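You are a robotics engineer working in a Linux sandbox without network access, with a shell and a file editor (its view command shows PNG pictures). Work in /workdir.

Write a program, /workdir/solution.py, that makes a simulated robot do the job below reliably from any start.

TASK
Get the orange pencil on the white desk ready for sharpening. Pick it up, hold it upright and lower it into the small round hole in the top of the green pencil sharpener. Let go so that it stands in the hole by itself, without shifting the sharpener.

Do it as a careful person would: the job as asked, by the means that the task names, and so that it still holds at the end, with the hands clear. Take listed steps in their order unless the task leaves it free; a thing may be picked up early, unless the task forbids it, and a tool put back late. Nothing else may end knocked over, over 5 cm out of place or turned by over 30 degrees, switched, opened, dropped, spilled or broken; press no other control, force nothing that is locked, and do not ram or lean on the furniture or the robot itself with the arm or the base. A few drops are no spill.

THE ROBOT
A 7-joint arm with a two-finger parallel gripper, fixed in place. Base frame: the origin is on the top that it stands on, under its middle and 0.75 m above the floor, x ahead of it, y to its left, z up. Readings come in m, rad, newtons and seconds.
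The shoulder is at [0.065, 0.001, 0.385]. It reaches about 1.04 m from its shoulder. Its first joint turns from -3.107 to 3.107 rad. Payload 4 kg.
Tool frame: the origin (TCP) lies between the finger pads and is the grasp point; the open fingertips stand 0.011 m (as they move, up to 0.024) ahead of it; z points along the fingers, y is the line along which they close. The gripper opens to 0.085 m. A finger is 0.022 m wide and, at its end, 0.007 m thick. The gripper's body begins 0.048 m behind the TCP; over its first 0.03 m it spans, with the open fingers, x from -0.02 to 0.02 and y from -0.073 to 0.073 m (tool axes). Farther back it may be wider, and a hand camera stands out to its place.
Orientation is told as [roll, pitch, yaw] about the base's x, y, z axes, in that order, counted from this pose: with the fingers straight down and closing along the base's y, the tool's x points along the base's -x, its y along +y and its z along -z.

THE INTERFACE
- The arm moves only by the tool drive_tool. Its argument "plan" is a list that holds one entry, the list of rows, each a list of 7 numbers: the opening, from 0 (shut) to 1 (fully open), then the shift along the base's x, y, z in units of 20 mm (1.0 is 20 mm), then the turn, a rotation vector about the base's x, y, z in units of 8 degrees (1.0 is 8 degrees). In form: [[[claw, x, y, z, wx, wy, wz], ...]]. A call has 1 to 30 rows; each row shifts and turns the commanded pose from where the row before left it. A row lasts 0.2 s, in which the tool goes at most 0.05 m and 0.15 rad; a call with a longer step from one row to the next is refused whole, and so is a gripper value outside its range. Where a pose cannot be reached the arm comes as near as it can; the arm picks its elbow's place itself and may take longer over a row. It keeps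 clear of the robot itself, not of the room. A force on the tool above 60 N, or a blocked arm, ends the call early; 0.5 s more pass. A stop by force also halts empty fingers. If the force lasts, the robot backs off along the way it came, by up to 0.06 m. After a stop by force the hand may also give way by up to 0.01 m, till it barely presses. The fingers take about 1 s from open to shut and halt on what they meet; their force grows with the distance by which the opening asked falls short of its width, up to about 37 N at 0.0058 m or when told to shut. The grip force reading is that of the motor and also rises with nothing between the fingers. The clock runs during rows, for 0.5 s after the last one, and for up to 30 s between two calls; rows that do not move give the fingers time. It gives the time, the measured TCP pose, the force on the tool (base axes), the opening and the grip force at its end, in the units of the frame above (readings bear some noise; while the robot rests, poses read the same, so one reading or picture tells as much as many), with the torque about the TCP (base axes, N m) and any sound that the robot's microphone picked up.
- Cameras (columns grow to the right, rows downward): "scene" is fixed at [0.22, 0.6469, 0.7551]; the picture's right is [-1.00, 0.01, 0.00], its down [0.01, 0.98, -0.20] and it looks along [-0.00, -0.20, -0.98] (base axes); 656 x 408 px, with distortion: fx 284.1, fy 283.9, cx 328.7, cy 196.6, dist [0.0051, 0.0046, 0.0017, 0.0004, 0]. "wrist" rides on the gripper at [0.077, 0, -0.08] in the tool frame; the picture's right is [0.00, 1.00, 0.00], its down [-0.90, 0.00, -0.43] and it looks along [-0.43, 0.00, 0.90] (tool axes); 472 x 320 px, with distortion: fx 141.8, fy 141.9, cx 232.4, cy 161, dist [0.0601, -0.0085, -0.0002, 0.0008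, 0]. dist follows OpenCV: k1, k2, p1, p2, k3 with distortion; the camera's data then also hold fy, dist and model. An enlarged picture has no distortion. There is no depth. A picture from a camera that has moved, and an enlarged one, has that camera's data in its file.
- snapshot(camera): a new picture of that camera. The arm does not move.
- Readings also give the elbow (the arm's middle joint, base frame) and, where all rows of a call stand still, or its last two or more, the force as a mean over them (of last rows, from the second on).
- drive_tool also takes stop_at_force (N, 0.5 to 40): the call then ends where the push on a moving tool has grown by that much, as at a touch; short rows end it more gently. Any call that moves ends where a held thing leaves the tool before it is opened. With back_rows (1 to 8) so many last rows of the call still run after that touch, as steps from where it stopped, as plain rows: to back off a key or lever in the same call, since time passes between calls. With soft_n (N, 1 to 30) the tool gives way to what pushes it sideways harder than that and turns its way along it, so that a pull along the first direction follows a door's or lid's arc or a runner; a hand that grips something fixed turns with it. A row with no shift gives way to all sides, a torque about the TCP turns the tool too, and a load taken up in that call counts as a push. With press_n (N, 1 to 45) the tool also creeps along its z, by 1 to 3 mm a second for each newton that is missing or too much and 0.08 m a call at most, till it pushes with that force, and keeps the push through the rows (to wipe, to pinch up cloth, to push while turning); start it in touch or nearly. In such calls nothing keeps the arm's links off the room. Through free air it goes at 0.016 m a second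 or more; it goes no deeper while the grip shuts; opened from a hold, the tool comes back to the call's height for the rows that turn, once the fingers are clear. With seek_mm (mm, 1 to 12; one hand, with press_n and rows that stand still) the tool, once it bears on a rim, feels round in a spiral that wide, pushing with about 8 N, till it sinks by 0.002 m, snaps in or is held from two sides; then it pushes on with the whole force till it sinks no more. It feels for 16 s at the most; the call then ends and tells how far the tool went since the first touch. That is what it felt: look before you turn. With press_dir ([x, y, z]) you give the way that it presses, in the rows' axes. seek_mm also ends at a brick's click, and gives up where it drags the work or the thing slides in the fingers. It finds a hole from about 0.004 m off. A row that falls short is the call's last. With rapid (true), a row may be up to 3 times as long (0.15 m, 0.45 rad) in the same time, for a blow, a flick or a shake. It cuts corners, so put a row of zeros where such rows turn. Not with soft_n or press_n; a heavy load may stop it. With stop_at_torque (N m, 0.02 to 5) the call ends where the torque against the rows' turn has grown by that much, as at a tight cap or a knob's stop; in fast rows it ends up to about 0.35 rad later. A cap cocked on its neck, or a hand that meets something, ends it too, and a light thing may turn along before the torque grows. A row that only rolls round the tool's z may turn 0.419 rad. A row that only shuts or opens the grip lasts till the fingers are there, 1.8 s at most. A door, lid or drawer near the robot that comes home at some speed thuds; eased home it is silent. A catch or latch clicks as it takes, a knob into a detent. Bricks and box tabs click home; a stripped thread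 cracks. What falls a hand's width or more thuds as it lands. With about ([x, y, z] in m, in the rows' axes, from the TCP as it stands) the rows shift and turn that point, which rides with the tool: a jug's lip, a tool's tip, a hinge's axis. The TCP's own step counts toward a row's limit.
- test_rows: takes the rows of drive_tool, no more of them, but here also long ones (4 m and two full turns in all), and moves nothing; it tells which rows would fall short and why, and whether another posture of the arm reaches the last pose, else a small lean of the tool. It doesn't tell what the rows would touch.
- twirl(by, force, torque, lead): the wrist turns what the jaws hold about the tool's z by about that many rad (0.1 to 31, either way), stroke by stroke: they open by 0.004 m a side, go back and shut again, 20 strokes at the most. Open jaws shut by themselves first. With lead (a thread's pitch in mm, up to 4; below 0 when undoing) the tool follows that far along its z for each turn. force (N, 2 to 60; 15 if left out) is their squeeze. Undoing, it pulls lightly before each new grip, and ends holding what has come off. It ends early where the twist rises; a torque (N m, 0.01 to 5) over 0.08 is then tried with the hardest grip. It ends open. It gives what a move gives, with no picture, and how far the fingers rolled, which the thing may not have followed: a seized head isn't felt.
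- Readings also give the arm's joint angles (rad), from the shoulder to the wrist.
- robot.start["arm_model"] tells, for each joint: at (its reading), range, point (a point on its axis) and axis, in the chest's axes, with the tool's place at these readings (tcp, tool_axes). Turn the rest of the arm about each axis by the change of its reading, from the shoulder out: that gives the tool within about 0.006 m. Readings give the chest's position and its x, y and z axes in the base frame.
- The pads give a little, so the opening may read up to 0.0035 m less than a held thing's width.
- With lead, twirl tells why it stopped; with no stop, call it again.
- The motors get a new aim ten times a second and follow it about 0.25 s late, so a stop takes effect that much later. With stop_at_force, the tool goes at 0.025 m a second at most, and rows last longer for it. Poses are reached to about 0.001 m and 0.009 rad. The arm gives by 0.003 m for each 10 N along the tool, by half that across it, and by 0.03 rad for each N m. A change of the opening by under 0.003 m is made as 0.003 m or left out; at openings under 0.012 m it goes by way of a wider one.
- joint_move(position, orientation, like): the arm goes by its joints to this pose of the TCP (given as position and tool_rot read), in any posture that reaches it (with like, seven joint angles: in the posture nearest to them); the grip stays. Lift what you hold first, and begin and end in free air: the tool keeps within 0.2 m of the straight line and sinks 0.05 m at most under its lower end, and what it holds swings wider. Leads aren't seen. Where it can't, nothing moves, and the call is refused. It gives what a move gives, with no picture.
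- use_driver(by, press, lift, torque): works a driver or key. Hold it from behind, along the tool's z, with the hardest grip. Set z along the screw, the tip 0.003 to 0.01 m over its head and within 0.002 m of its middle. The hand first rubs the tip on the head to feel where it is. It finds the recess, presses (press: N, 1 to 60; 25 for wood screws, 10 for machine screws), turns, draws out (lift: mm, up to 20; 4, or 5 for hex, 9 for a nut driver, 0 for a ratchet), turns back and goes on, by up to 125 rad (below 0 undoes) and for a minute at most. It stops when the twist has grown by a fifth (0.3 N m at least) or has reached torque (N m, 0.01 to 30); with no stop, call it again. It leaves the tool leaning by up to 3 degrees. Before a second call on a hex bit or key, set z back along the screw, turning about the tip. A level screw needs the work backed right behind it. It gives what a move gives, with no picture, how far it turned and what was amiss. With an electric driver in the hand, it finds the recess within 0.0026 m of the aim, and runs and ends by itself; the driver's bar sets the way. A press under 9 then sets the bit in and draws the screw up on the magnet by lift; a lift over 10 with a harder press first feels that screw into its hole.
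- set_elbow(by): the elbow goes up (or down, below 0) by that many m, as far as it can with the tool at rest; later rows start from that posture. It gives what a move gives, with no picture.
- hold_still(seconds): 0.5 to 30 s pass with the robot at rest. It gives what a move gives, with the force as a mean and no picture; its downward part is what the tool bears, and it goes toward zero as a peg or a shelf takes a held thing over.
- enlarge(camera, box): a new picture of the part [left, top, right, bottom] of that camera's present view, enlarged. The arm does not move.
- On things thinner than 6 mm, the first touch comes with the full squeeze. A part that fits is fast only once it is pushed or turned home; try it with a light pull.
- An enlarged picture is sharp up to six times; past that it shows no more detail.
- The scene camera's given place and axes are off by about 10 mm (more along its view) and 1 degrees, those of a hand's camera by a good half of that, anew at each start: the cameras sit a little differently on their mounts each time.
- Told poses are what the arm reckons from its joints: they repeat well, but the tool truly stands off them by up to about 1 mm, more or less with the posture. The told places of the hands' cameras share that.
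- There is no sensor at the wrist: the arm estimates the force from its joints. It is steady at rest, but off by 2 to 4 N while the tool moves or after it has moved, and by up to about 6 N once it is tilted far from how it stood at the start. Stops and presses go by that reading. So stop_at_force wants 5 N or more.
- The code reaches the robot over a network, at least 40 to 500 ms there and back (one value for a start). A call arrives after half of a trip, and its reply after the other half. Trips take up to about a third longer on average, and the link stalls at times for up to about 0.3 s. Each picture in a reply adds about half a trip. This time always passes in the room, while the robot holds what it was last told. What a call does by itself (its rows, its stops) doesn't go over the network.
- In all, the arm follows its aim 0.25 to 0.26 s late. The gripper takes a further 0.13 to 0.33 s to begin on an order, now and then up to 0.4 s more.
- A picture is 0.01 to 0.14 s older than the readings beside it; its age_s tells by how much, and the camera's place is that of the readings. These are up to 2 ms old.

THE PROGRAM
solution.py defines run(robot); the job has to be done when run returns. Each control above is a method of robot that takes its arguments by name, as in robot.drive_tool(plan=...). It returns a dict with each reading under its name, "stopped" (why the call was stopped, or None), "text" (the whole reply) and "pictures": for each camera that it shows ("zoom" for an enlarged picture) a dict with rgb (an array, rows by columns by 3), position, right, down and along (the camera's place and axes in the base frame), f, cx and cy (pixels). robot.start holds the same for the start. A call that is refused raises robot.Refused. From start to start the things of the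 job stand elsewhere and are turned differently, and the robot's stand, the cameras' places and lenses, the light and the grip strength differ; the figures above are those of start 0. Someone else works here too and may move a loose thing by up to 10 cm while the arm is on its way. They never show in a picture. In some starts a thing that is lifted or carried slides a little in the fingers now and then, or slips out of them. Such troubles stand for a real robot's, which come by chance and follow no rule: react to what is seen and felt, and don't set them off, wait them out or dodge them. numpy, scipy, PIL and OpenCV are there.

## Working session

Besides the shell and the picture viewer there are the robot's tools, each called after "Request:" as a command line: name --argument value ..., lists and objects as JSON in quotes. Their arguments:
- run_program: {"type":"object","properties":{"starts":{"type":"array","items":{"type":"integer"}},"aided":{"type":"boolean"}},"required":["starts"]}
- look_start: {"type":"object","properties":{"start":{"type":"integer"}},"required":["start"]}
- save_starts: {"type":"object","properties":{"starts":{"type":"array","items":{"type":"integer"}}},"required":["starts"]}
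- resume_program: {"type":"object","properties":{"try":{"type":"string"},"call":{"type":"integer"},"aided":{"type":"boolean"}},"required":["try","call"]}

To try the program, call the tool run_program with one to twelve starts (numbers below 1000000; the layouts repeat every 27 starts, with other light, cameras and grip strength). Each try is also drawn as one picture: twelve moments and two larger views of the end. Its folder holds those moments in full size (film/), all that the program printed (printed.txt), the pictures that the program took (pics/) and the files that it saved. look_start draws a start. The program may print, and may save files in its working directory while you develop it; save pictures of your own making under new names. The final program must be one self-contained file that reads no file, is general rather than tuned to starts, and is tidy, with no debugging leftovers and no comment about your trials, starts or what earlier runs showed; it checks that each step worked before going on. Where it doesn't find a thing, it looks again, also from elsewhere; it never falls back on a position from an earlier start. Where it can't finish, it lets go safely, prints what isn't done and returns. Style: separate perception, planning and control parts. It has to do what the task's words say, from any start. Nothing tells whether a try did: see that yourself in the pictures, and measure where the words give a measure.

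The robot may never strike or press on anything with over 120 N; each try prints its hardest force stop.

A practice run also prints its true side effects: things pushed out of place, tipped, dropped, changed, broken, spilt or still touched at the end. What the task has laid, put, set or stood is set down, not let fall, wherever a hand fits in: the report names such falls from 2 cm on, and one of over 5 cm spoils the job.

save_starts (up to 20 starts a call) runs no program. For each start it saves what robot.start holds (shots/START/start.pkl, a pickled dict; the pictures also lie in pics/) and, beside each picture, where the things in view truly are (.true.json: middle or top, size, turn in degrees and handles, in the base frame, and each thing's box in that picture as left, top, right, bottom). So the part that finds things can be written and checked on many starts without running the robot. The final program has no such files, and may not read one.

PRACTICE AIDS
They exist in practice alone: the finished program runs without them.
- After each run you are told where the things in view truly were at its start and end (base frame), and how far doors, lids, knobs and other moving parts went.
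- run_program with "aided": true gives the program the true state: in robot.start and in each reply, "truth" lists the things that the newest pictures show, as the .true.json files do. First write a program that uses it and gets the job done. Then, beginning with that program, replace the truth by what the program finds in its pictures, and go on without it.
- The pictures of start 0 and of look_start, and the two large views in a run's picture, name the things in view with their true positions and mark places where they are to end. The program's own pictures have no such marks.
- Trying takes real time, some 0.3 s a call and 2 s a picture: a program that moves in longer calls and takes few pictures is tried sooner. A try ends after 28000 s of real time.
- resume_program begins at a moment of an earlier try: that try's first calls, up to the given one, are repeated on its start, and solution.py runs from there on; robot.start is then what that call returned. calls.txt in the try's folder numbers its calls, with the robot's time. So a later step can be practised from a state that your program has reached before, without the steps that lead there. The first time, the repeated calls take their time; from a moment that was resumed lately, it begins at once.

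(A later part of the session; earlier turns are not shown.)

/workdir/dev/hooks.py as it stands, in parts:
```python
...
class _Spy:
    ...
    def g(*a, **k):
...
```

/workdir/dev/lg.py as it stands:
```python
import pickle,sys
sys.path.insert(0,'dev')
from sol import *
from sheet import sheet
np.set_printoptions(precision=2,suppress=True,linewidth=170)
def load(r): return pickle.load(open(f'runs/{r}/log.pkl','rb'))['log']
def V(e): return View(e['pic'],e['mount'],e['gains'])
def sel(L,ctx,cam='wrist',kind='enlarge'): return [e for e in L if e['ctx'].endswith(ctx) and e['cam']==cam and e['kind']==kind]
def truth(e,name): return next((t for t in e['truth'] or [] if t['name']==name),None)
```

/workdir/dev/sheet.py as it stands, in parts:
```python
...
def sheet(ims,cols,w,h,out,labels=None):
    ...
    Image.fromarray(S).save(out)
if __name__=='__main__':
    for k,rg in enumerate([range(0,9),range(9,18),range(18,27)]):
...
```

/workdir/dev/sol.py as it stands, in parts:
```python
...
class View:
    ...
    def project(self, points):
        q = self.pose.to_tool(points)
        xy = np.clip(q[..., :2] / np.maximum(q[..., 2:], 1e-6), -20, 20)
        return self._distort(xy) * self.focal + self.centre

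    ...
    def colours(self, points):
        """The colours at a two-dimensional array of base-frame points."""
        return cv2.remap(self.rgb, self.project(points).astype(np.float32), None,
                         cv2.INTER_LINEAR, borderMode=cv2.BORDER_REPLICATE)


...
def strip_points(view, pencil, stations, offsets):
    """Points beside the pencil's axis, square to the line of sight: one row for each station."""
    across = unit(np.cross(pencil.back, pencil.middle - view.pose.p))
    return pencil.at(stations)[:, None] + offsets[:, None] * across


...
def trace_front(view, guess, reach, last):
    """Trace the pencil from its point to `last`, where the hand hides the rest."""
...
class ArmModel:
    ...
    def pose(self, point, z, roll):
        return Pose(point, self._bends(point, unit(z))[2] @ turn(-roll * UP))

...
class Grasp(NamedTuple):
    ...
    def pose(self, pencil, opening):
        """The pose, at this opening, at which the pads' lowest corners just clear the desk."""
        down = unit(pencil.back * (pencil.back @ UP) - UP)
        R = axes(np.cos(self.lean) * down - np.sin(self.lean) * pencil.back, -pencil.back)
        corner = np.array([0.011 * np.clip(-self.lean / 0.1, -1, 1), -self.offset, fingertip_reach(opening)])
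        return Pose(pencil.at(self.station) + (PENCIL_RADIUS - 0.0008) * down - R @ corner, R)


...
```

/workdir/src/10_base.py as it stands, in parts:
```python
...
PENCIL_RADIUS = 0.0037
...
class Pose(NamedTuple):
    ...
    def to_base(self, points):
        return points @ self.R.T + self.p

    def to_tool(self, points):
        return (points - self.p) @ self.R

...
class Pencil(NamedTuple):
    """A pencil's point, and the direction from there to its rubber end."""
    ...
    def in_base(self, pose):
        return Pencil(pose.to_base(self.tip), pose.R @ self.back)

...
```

View /workdir/dev/o.png

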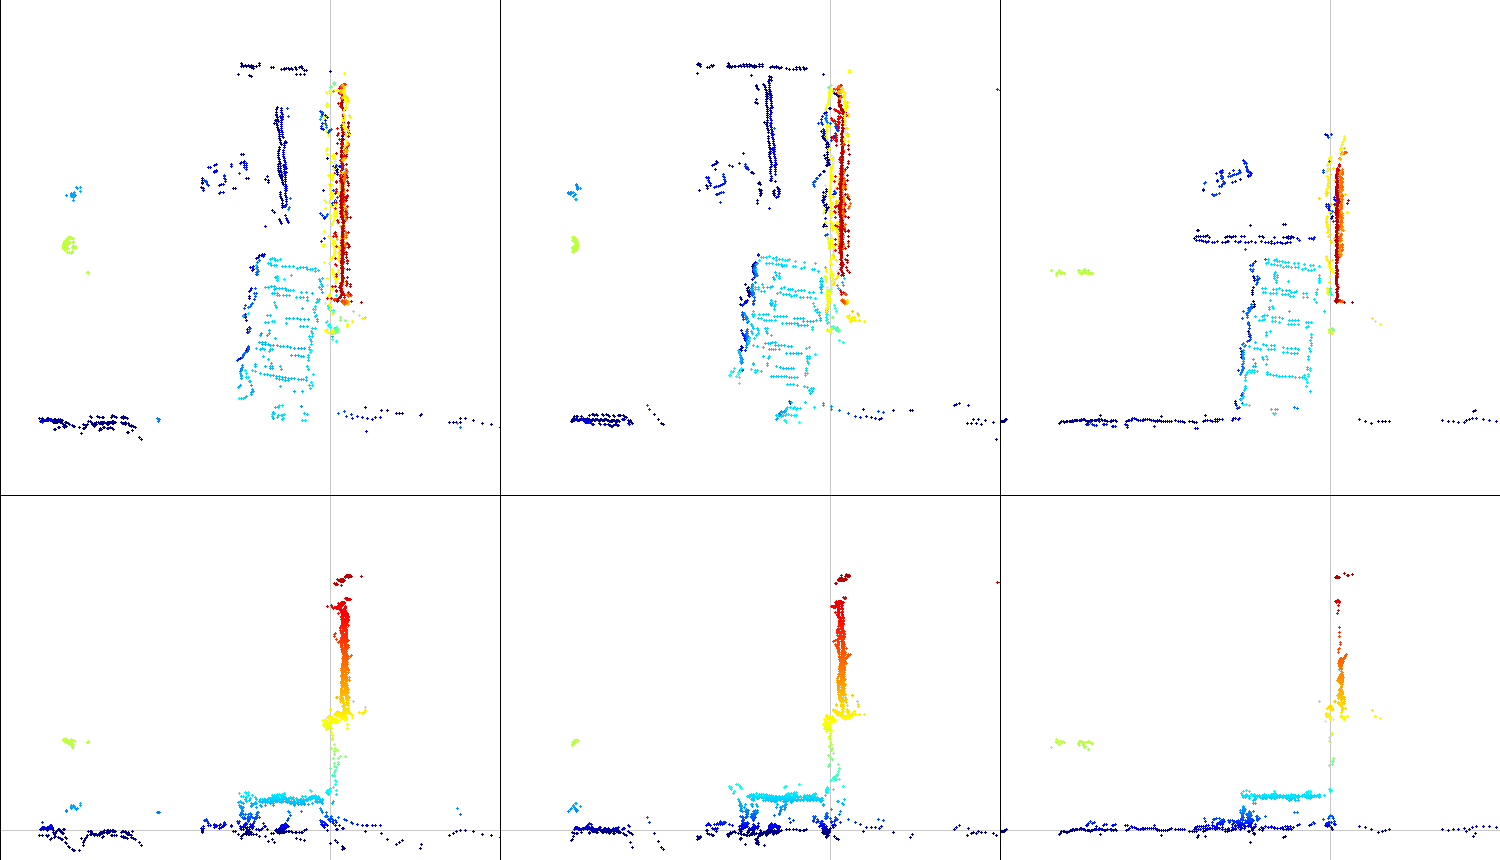

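```bash
cd /workdir && cat > dev/a1.py <<'EOF'
from lg import *
ims=[];lab=[]
for s in (0,3,8,11,20,4):
    L=load(f'006_start{s}')
    e=sel(L,'refine_mouth/sight_mouth',kind='snapshot')[0]; ims.append(e['pic']['rgb']); lab.append(s)
    print(s,V(e).project(e['mouth']),V(e).size,V(e).focal)
for s,c in ((2,'refine_held/trace_point'),(6,'refine_held/trace_point'),(15,'refine_held/trace_point')):
    L=load(f'006_start{s}'); e=sel(L,c)[0]; ims.append(e['pic']['rgb']); lab.append(s)
for s,c in ((6,'pick/trace_point'),(12,'approach/trace_point'),(0,'approach/trace_point')):
    L=load(f'006_start{s}'); e=sel(L,c)[-1]; ims.append(e['pic']['rgb']); lab.append(s)
sheet(ims,4,400,280,'dev/o.png',lab)
EOF
python dev/a1.py; for s in 0 3 6 8 12 15; do echo == $s; grep -a -B1 'TROUBLE.*\(short\|blocked\|nothing\)' runs/006_start$s/printed.txt | grep -av '^--' | cut -c1-330 | head -6; done
```

```text
0 [242.22 -14.86] [472 320] [141.8 141.9]
3 [237.79  -1.1 ] [472 320] [141.8 141.9]
8 [233.83  -2.32] [472 320] [141.8 141.9]
11 [229.9    6.09] [472 320] [141.8 141.9]
20 [232.     5.02] [472 320] [141.8 141.9]
4 [238.87  12.04] [472 320] [141.8 141.9]
== 0
  #57 ['survey'] rows 28 t 59.0 p [277.3 507.5 307.2] F [0.0, 0.0, -0.5] w 0.0400/0 q [1.78, 0.57, 0.76, 1.62, -0.25, 0.81, 0.45] model [1.61, 0.82, -0.05] stopped in row 17: the arm was blocked (arm near the robot's body); the commanded pose is now the measured one 
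* TROUBLE in ['survey'] stopped in row 17: the arm was blocked (arm near the robot's body); the commanded pose is now the measured one
  #89 ['approach'] rows 5 t 91.4 p [320.  580.5  34.2] F [-2.4, -3.1, 17.0] w 0.0288/3 q [1.64, 1.36, 0.93, 1.08, -0.76, 1.03, -1.21] model [1.07, 0.91, -1.83]  
* TROUBLE in ['pick', 'approach'] the arm fell short of its aim
  #90 ['back_off'] rows 10 t 94.0 p [318.5 578.1 123.1] F [0.7, 0.5, -1.6] w 0.0281/0 q [1.67, 1.22, 0.98, 1.11, -0.7, 1.14, -1.18] model [1.1, 1.02, -1.77]  
* TROUBLE in ['back_off'] the arm fell short of its aim
== 3
  #158 ['pick'] rows 1 t 191.0 p [432.7 606.4  30.7] F [0.5, -0.5, 0.3] w 0.0000/21 q [0.92, 1.46, -0.53, 0.49, 0.55, 1.25, 2.86] model [0.47, 1.23, 3.0] stopped in row 1: the held thing left the tool; the commanded pose is now the measured one 
* TROUBLE in ['pick'] the fingers closed on nothing
  #160 ['back_off'] rows 10 t 195.0 p [432.3 607.1 130.5] F [0.1, 1.0, -1.9] w 0.0200/0 q [0.92, 1.33, -0.54, 0.48, 0.53, 1.4, 2.87] model [0.46, 1.38, 3.0]  
* TROUBLE in ['back_off'] the arm fell short of its aim
== 6
  #72 ['back_off'] rows 8 t 86.6 p [356.9 647.7 258. ] F [-0.2, 0.0, -0.9] w 0.0200/0 q [1.16, 1.3, 0.92, 0.04, -0.91, 1.82, -2.1] model [0.19, 1.72, -2.11]  ['out of reach, approached as far as the arm can: row 6 (row 6: joint 4 at its end (1 is at the shoulder); short by 0.012 m and 0.0 rad)']
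* TROUBLE in ['back_off'] the arm fell short of its aim
  #109 ['hover'] rows 30 t 136.4 p [329.6 666.  243.1] F [-0.2, 0.8, 0.4] w 0.0078/27 q [1.21, 1.32, 0.99, 0.04, -0.98, 1.8, -2.08] model [0.18, 1.69, -2.09]  ['out of reach, approached as far as the arm can: row 8 (row 8: joint 4 at its end (1 is at the shoulder); short by 0.018 m and 0.0 rad)']
* TROUBLE in ['insert', 'hover'] the arm fell short of its aim
  #110 ['back_off'] rows 5 t 137.9 p [328.4 663.8 261.3] F [-0.2, 0.1, -0.1] w 0.0078/28 q [1.21, 1.29, 1.01, 0.03, -1.0, 1.81, -2.08] model [0.17, 1.72, -2.09]  ['out of reach, approached as far as the arm can: row 3 (row 3: joint 4 at its end (1 is at the shoulder); short by 0.01 m and 0.0 rad)']
* TROUBLE in ['back_off'] the arm fell short of its aim
== 8
  #233 ['hover'] rows 30 t 251.5 p [251.6 397.3 266.4] F [-0.4, 0.0, 1.7] w 0.0069/39 q [0.7, 0.88, 0.27, 1.67, -1.03, 1.61, -0.41] model [1.67, 1.46, -0.51]  
* TROUBLE in ['insert', 'hover'] the arm fell short of its aim
== 12
  #330 ['survey'] rows 4 t 371.0 p [299.8 370.8 373.8] F [-0.7, 1.2, -2.6] w 0.0279/0 q [0.54, 0.09, -0.41, 2.0, -0.1, 0.6, 1.86] model [2.02, 0.6, 1.9]  
* TROUBLE in ['survey'] the arm fell short of its aim
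== 15
  #90 ['approach'] rows 5 t 89.1 p [366.2 650.8  30.2] F [-1.9, 0.0, 6.4] w 0.0604/2 q [1.2, 1.46, 0.42, 0.43, -0.45, 1.28, -1.8] model [0.44, 1.25, -1.91]  
* TROUBLE in ['pick', 'approach'] the arm fell short of its aim
  #91 ['back_off'] rows 10 t 91.7 p [366.2 649.2 123.9] F [-0.7, 0.7, -1.0] w 0.0600/0 q [1.21, 1.32, 0.42, 0.45, -0.41, 1.4, -1.8] model [0.46, 1.37, -1.91]  
* TROUBLE in ['back_off'] the arm fell short of its aim
  #187 ['approach'] rows 30 t 214.0 p [357.5 649.  129.7] F [0.7, 0.5, -1.7] w 0.0200/0 q [1.21, 1.4, 0.22, 0.23, -0.11, 1.57, -1.96] model [0.26, 1.55, -2.0]  
* TROUBLE in ['pick', 'approach'] the arm fell short of its aim
```

View /workdir/dev/o.png

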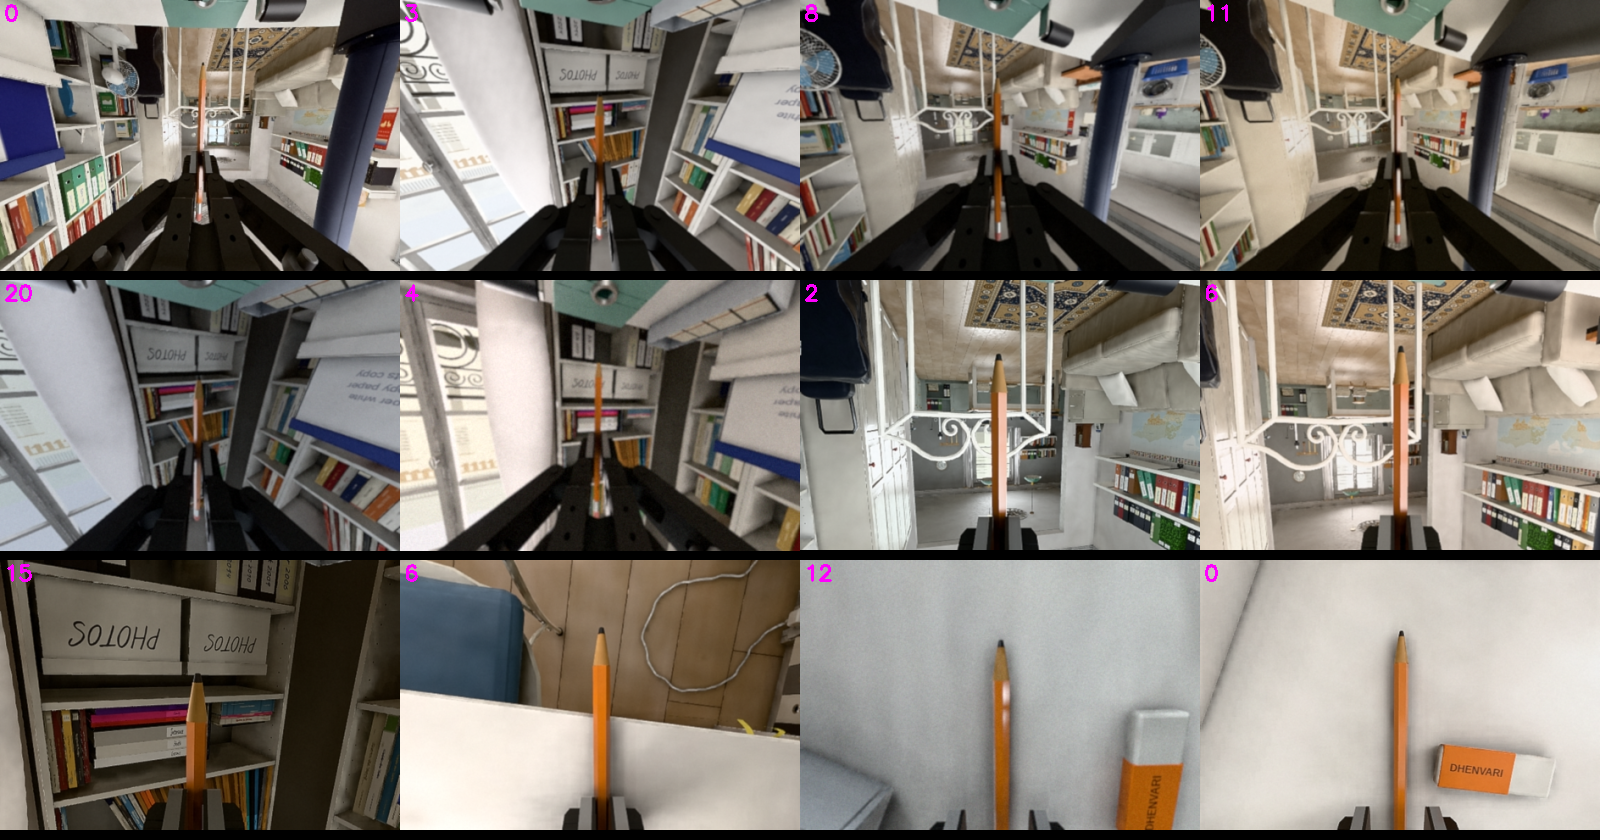

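```bash
cd /workdir && cat > dev/a2.py <<'EOF'
from lg import *
import sys
for s in sys.argv[2:]:
    L=load(f'{sys.argv[1]}_start{s}'); out=[]; last=None
    for e in L:
        t=truth(e,'pencil')
        if t and e['held'] is not None and e['cam']=='wrist' or (t and e['ctx'].endswith('pick/trace_point')):
            m=1000*Pose(*e['pose']).to_tool(np.array(t['centre']))
            if e['ctx'].endswith('pick/trace_point') and e['kind']=='snapshot': out.append('\n   PICK#%d'%e['n']); last=None
            if last is None or np.linalg.norm(m-last)>2: out.append('#%d %s'%(e['n'],np.round(m).astype(int))); last=m
    print(s,' '.join(out))
EOF
python dev/a2.py 006 0 1 2 3 4 5 6 8 11 12 15 20
for s in 2 6 11 20; do echo == $s; grep -a -B3 'TROUBLE.*left the' runs/006_start$s/printed.txt | grep -a '^  #' | cut -c1-125; done
```

```text
0 
   PICK#267 #267 [ 8  0 26]
1 
   PICK#80 #80 [-19   1  19]
2 
   PICK#52 #52 [-11   0  21] 
   PICK#93 #93 [-9  1 21] 
   PICK#152 #152 [-8  0 21] 
   PICK#219 #219 [-19   1  20]
3 
   PICK#50 #50 [-18   0  22] 
   PICK#103 #103 [-21   0  20] 
   PICK#193 #193 [-20   0  21] 
   PICK#248 #248 [-20  -1  21]
4 
   PICK#52 #52 [-7  0 21] #60 [-10  -1  22]
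5 
   PICK#50 #50 [-11  -1  20]
6 
   PICK#67 #67 [-24   0  21] 
   PICK#106 #106 [ 0  0 22] #112 [92  0 17] 
   PICK#154 #154 [-5  0 22] 
   PICK#211 #211 [-5  0 22]
8 
   PICK#89 #89 [-10   0  21] 
   PICK#177 #177 [-6  0 22] 
   PICK#230 #230 [-9  0 23]
11 
   PICK#58 #58 [-11   0  21] 
   PICK#96 #96 [-8  0 21] 
   PICK#133 #133 [-10   1  21] 
   PICK#188 #188 [-10   1  21] #200 [-11   0  22] 
   PICK#243 #243 [-9  0 21]
12 
   PICK#53 #53 [-8  0 22]
15 
   PICK#143 #143 [-38   0  18] 
   PICK#225 #225 [-31   0  16]
20 
   PICK#53 #53 [-21   0  20] 
   PICK#107 #107 [-10   0  21] 
   PICK#159 #159 [-20   0  21] 
   PICK#211 #211 [-19   0  21]
== 2
  #55 ['hover'] rows 29 t 75.6 p [404.1 429.6 259. ] F [-0.2, -0.9, 1.2] w 0.0000/32 q [1.2, 0.74, 0.42, 1.3, -0.15, 1.18, -1
  #112 ['back_off'] rows 3 t 154.8 p [286.8 394.1 280.3] F [1.1, -0.1, 1.2] w 0.0065/38 q [0.46, 1.0, 0.0, 1.52, -0.96, 1.67,
  #113 ['put_back'] rows 30 t 161.7 p [418.2 435.8 280.7] F [-0.5, -0.6, 1.6] w 0.0065/38 q [1.32, 0.79, 0.63, 1.22, -0.19, 1
  #114 ['put_back'] rows 9 t 163.6 p [418.8 436.  160.8] F [-0.4, -0.4, 1.6] w 0.0000/31 q [1.31, 0.94, 0.57, 1.34, -0.24, 1.
  #170 ['back_off'] rows 3 t 241.2 p [284.4 395.8 279.1] F [0.7, 1.2, -1.0] w 0.0065/38 q [0.56, 1.02, 0.12, 1.44, -0.98, 1.7
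  #171 ['put_back'] rows 29 t 245.8 p [413.4 435.  279.3] F [-0.6, -1.4, -0.4] w 0.0000/31 q [1.36, 0.81, 0.74, 1.24, -0.3, 1
== 6
  #70 ['hover'] rows 30 t 83.0 p [357.5 649.8 203.7] F [0.9, -1.4, -0.6] w 0.0000/21 q [1.25, 1.29, 0.88, 0.31, -0.84, 1.65, 
  #118 ['back_off'] rows 2 t 153.5 p [328.6 657.8 279.8] F [-0.9, -1.1, -1.2] w 0.0063/27 q [1.18, 1.26, 0.65, 0.04, -0.68, 1
  #119 ['put_back'] rows 9 t 155.5 p [330.9 663.  164.7] F [-0.6, 0.2, 0.2] w 0.0000/23 q [1.28, 1.29, 0.64, 0.42, -0.64, 1.5
== 11
  #61 ['hover'] rows 30 t 58.5 p [277. 613.  85.] F [1.0, -0.6, 0.4] w 0.0000/18 q [1.07, 1.13, -0.11, 1.06, -0.15, 0.93, 1.1
  #95 ['pick'] rows 1 t 93.0 p [282.1 629.5  26.8] F [0.9, 0.8, -0.6] w 0.0068/23 q [1.06, 1.23, -0.14, 1.04, -0.15, 0.79, 1.
  #98 ['pick'] rows 5 t 94.8 p [281.8 628.8  56.5] F [0.7, 0.5, -1.0] w 0.0000/20 q [1.06, 1.18, -0.14, 1.06, -0.15, 0.83, 1.
== 20
  #225 ['back_off'] rows 5 t 300.0 p [247.7 415.8 284. ] F [0.0, -0.4, -2.0] w 0.0065/43 q [1.89, 1.15, 0.22, 1.49, 0.96, 1.6
  #226 ['put_back'] rows 28 t 303.8 p [347.3 524.1 170.1] F [0.2, 0.0, 0.8] w 0.0000/35 q [1.31, 1.04, -0.19, 1.21, 0.9, 1.27
```

```bash
cd /workdir && grep -a -A26 '#104 ' runs/006_start6/printed.txt | cut -c1-210; cat > dev/a3.py <<'EOF'
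from lg import *
L=load('006_start6'); ims=[];lab=[]
for e in L:
    if e['n'] in (106,107,112,113,114,115,116,117): ims.append(e['pic']['rgb']); lab.append('%d %s'%(e['n'],e['ctx'][-12:])); print(e['n'],truth(e,'pencil'))
sheet(ims,4,400,280,'dev/o.png',lab)
EOF
python dev/a3.py | cut -c1-250
```

```text
  #104 ['approach'] rows 4 t 129.0 p [330.8 667.6  24.5] F [0.4, -1.5, -0.1] w 0.0281/0 q [1.32, 1.52, 0.89, 0.39, -0.91, 1.38, -1.91] model [0.41, 1.27, -2.09]  
* approach tip [385.8 596.9   3.7] mid [332.5 664.4   3.7] back [-619.3  785.1    0. ]TRUE [0.329, 0.667, 0.003] yaw -52.0 tilt 111 z [-0.002, 0.009]
  #105 ['pick'] rows 1 t 130.6 p [330.9 667.7  24.7] F [0.5, -1.5, 0.1] w 0.0078/28 q [1.32, 1.52, 0.89, 0.39, -0.91, 1.38, -1.91] model [0.41, 1.27, -2.09]  
  #108 ['pick'] rows 5 t 133.0 p [330.3 667.6  54.9] F [1.0, -0.1, -0.2] w 0.0078/27 q [1.33, 1.47, 0.89, 0.42, -0.89, 1.41, -1.91] model [0.44, 1.29, -2.1]  
* pick held tip [88.  -0.5 21.3] mid [ 2.  -0.3 21. ] back [-1000.      1.8    -3. ] | base tip [385.4 598.9  33.9] mid [331.8 666.2  33.9] back [-622.5  782.6    0. ] | tip-mouth [119.1 263.6 -91.4] TRUE [0.33
* plan_side az-45 -81 scene az-45 8
  #109 ['hover'] rows 30 t 136.4 p [329.6 666.  243.1] F [-0.2, 0.8, 0.4] w 0.0078/27 q [1.21, 1.32, 0.99, 0.04, -0.98, 1.8, -2.08] model [0.18, 1.69, -2.09]  ['out of reach, approached as far as the arm can: r
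* TROUBLE in ['insert', 'hover'] the arm fell short of its aim
A step failed: the arm fell short of its aim.
  #110 ['back_off'] rows 5 t 137.9 p [328.4 663.8 261.3] F [-0.2, 0.1, -0.1] w 0.0078/28 q [1.21, 1.29, 1.01, 0.03, -1.0, 1.81, -2.08] model [0.17, 1.72, -2.09]  ['out of reach, approached as far as the arm can
* TROUBLE in ['back_off'] the arm fell short of its aim
* plan_side az-45 -81 scene az-45 8
  #111 ['hover'] rows 22 t 143.4 p [282.8 323.5 263.5] F [-0.4, 2.3, -4.5] w 0.0070/0 q [0.3, 1.15, 0.01, 1.64, -0.95, 1.8, -0.29] model [1.66, 1.78, -0.28]  
* watch_sharpener False True
* TROUBLE in ['insert', 'hover', 'refine_mouth'] the hole is not under the pencil
A step failed: the hole is not under the pencil.
  #116 ['back_off'] rows 3 t 146.2 p [282.4 323.6 280.2] F [0.5, 1.9, -3.2] w 0.0067/27 q [0.29, 1.11, 0.01, 1.65, -0.95, 1.8, -0.3] model [1.67, 1.79, -0.3]  
  #117 ['put_back'] rows 30 t 152.1 p [328.6 657.7 279.7] F [-0.9, -1.1, -1.2] w 0.0063/27 q [1.18, 1.27, 0.65, 0.04, -0.68, 1.83, -2.03] model [0.18, 1.74, -2.05]  ['out of reach, approached as far as the arm 
* TROUBLE in ['put_back'] the arm fell short of its aim
A step failed: the arm fell short of its aim.
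  #118 ['back_off'] rows 2 t 153.5 p [328.6 657.8 279.8] F [-0.9, -1.1, -1.2] w 0.0063/27 q [1.18, 1.26, 0.65, 0.04, -0.68, 1.83, -2.03] model [0.18, 1.74, -2.05]  
  #119 ['put_back'] rows 9 t 155.5 p [330.9 663.  164.7] F [-0.6, 0.2, 0.2] w 0.0000/23 q [1.28, 1.29, 0.64, 0.42, -0.64, 1.51, -1.93] model [0.44, 1.44, -2.07] stopped in row 5: the held thing left the tool; t
* TROUBLE in ['put_back'] stopped in row 5: the held thing left the tool; the commanded pose is now the measured one
A step failed: stopped in row 5: the held thing left the tool; the commanded pose is now the measured one.
  #120 ['back_off'] rows 1 t 156.9 p [330.9 663.3 164.4] F [-1.0, -0.3, -0.6] w 0.0200/0 q [1.28, 1.29, 0.64, 0.43, -0.64, 1.5, -1.92] model [0.45, 1.43, -2.07]  
  #121 ['back_off'] rows 10 t 160.0 p [330.6 660.7 264.2] F [-0.2, -2.3, 0.8] w 0.0200/0 q [1.19, 1.29, 0.72, 0.04, -0.74, 1.81, -2.06] model [0.17, 1.72, -2.07]  
  #122 ['survey'] rows 30 t 166.8 p [241.2 407.7 369.3] F [-0.7, -0.5, -1.6] w 0.0200/0 q [1.32, 0.09, 0.13, 2.01, 0.12, 0.59, 1.32] model [2.01, 0.6, 1.27]  
106 {'name': 'pencil', 'centre': [0.331, 0.668, 0.003], 'size': [0.172, 0.008, 0.008], 'yaw': -52.0, 'tilt': 111, 'foot_top_z': [-0.002, 0.009]}
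107 {'name': 'pencil', 'centre': [0.331, 0.668, 0.003], 'size': [0.172, 0.008, 0.008], 'yaw': -52.0, 'tilt': 111, 'foot_top_z': [-0.002, 0.009]}
112 {'name': 'pencil', 'centre': [0.269, 0.333, 0.171], 'size': [0.172, 0.008, 0.008], 'yaw': 147.0, 'tilt': 91, 'foot_top_z': [0.085, 0.257]}
113 {'name': 'pencil', 'centre': [0.269, 0.333, 0.171], 'size': [0.172, 0.008, 0.008], 'yaw': 148.0, 'tilt': 91, 'foot_top_z': [0.085, 0.257]}
114 {'name': 'pencil', 'centre': [0.269, 0.333, 0.171], 'size': [0.172, 0.008, 0.008], 'yaw': 148.0, 'tilt': 91, 'foot_top_z': [0.085, 0.257]}
115 {'name': 'pencil', 'centre': [0.269, 0.333, 0.171], 'size': [0.172, 0.008, 0.008], 'yaw': 147.0, 'tilt': 91, 'foot_top_z': [0.085, 0.257]}
```

View /workdir/dev/o.png

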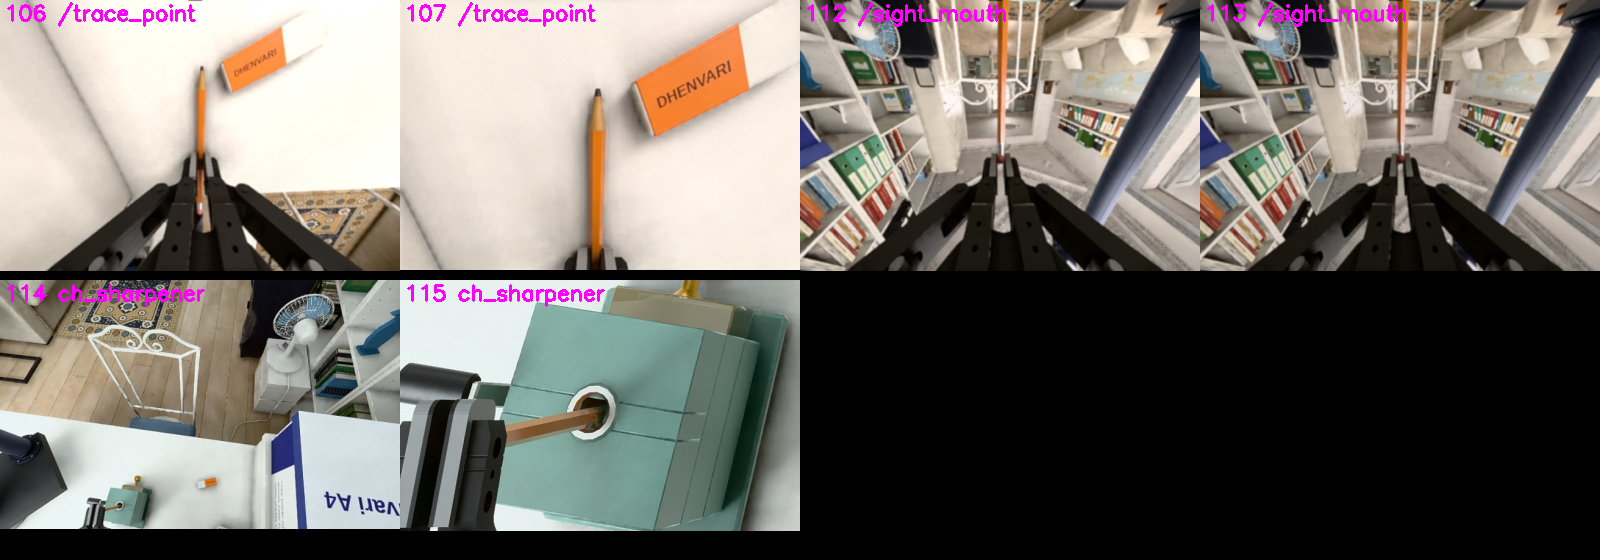

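```bash
cd /workdir
cat > dev/ds.py <<'EOF'
from lg import *
import glob
def samples(pats=('005','006')):
    D=[]
    for f in sorted(sum([glob.glob(f'runs/{p}_start*/log.pkl') for p in pats],[])):
        r=f.split('/')[1]; L=load(r)
        for e in sel(L,'trace_point'):
            t=truth(e,'pencil')
            if not t: continue
            c=np.array(t['centre']); pose=Pose(*e['pose'])
            if e['held'] is not None: g=Pencil(*e['held']).in_base(pose); T=Pencil(c-g.back*.086,g.back)
            else:
                a=np.radians(t['yaw']); b=-np.array([np.cos(a),np.sin(a),0]); c[2]=PENCIL_RADIUS; T=g=Pencil(c-b*.086,b)
            if e['held'] is not None: last=(np.array([0,0,.022])-e['held'][0])@e['held'][1]-.015
            else: last=(pose.to_base(np.array([0,0,.022]))-g.tip)@g.back-.015
            D.append(dict(run=r,n=e['n'],ctx=e['ctx'].split('/')[-2],view=V(e),guess=g,true=T,last=last))
    return D
if __name__=='__main__':
    D=samples(); pickle.dump(D,open('dev/ds.pkl','wb')); print(len(D))
    bad=[];good=[]
    for d in D:
        ok=trace_front(d['view'],d['guess'],.008,d['last']); (good if ok else bad).append(d)
    print(len(bad),[(d['run'][-2:],d['n'],d['ctx'][:4]) for d in bad])
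    seen=set(); ims=[]
    for d in bad+good:
        k=(d['run'],d['ctx'],any(d is b for b in bad))
        if k in seen or (d['ctx']!='refine_held' and not k[2]): continue
        seen.add(k)
        im=d['view'].colours(strip_points(d['view'],d['guess'],np.arange(-.015,.075,.0002),np.arange(-.01,.01,.0002)))
        im=np.clip(im,0,255).astype(np.uint8).copy(); cv2.putText(im,d['run'][9:]+('x' if k[2] else ''),(2,16),0,.6,(255,0,255),2); ims.append(im)
    sheet(ims,14,104,452,'dev/o.png')
EOF
python dev/ds.py
```

```text
133
43 [('t7', 40, 'appr'), ('t0', 119, 'appr'), ('t0', 131, 'appr'), ('t0', 143, 'appr'), ('t0', 155, 'appr'), ('t0', 167, 'appr'), ('t1', 64, 'appr'), ('12', 103, 'appr'), ('12', 116, 'appr'), ('12', 129, 'appr'), ('12', 142, 'appr'), ('12', 155, 'appr'), ('12', 187, 'appr'), ('12', 200, 'appr'), ('12', 213, 'appr'), ('12', 226, 'appr'), ('12', 239, 'appr'), ('12', 271, 'appr'), ('12', 284, 'appr'), ('12', 297, 'appr'), ('12', 310, 'appr'), ('12', 323, 'appr'), ('12', 361, 'appr'), ('12', 374, 'appr'), ('12', 387, 'appr'), ('12', 400, 'appr'), ('12', 413, 'appr'), ('12', 445, 'appr'), ('12', 458, 'appr'), ('12', 471, 'appr'), ('12', 484, 'appr'), ('12', 497, 'appr'), ('15', 46, 'appr'), ('15', 153, 'refi'), ('15', 161, 'refi'), ('t2', 103, 'refi'), ('t2', 111, 'refi'), ('t2', 161, 'refi'), ('t2', 169, 'refi'), ('t2', 228, 'refi'), ('t6', 164, 'refi'), ('t6', 172, 'refi'), ('t8', 46, 'appr')]
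```

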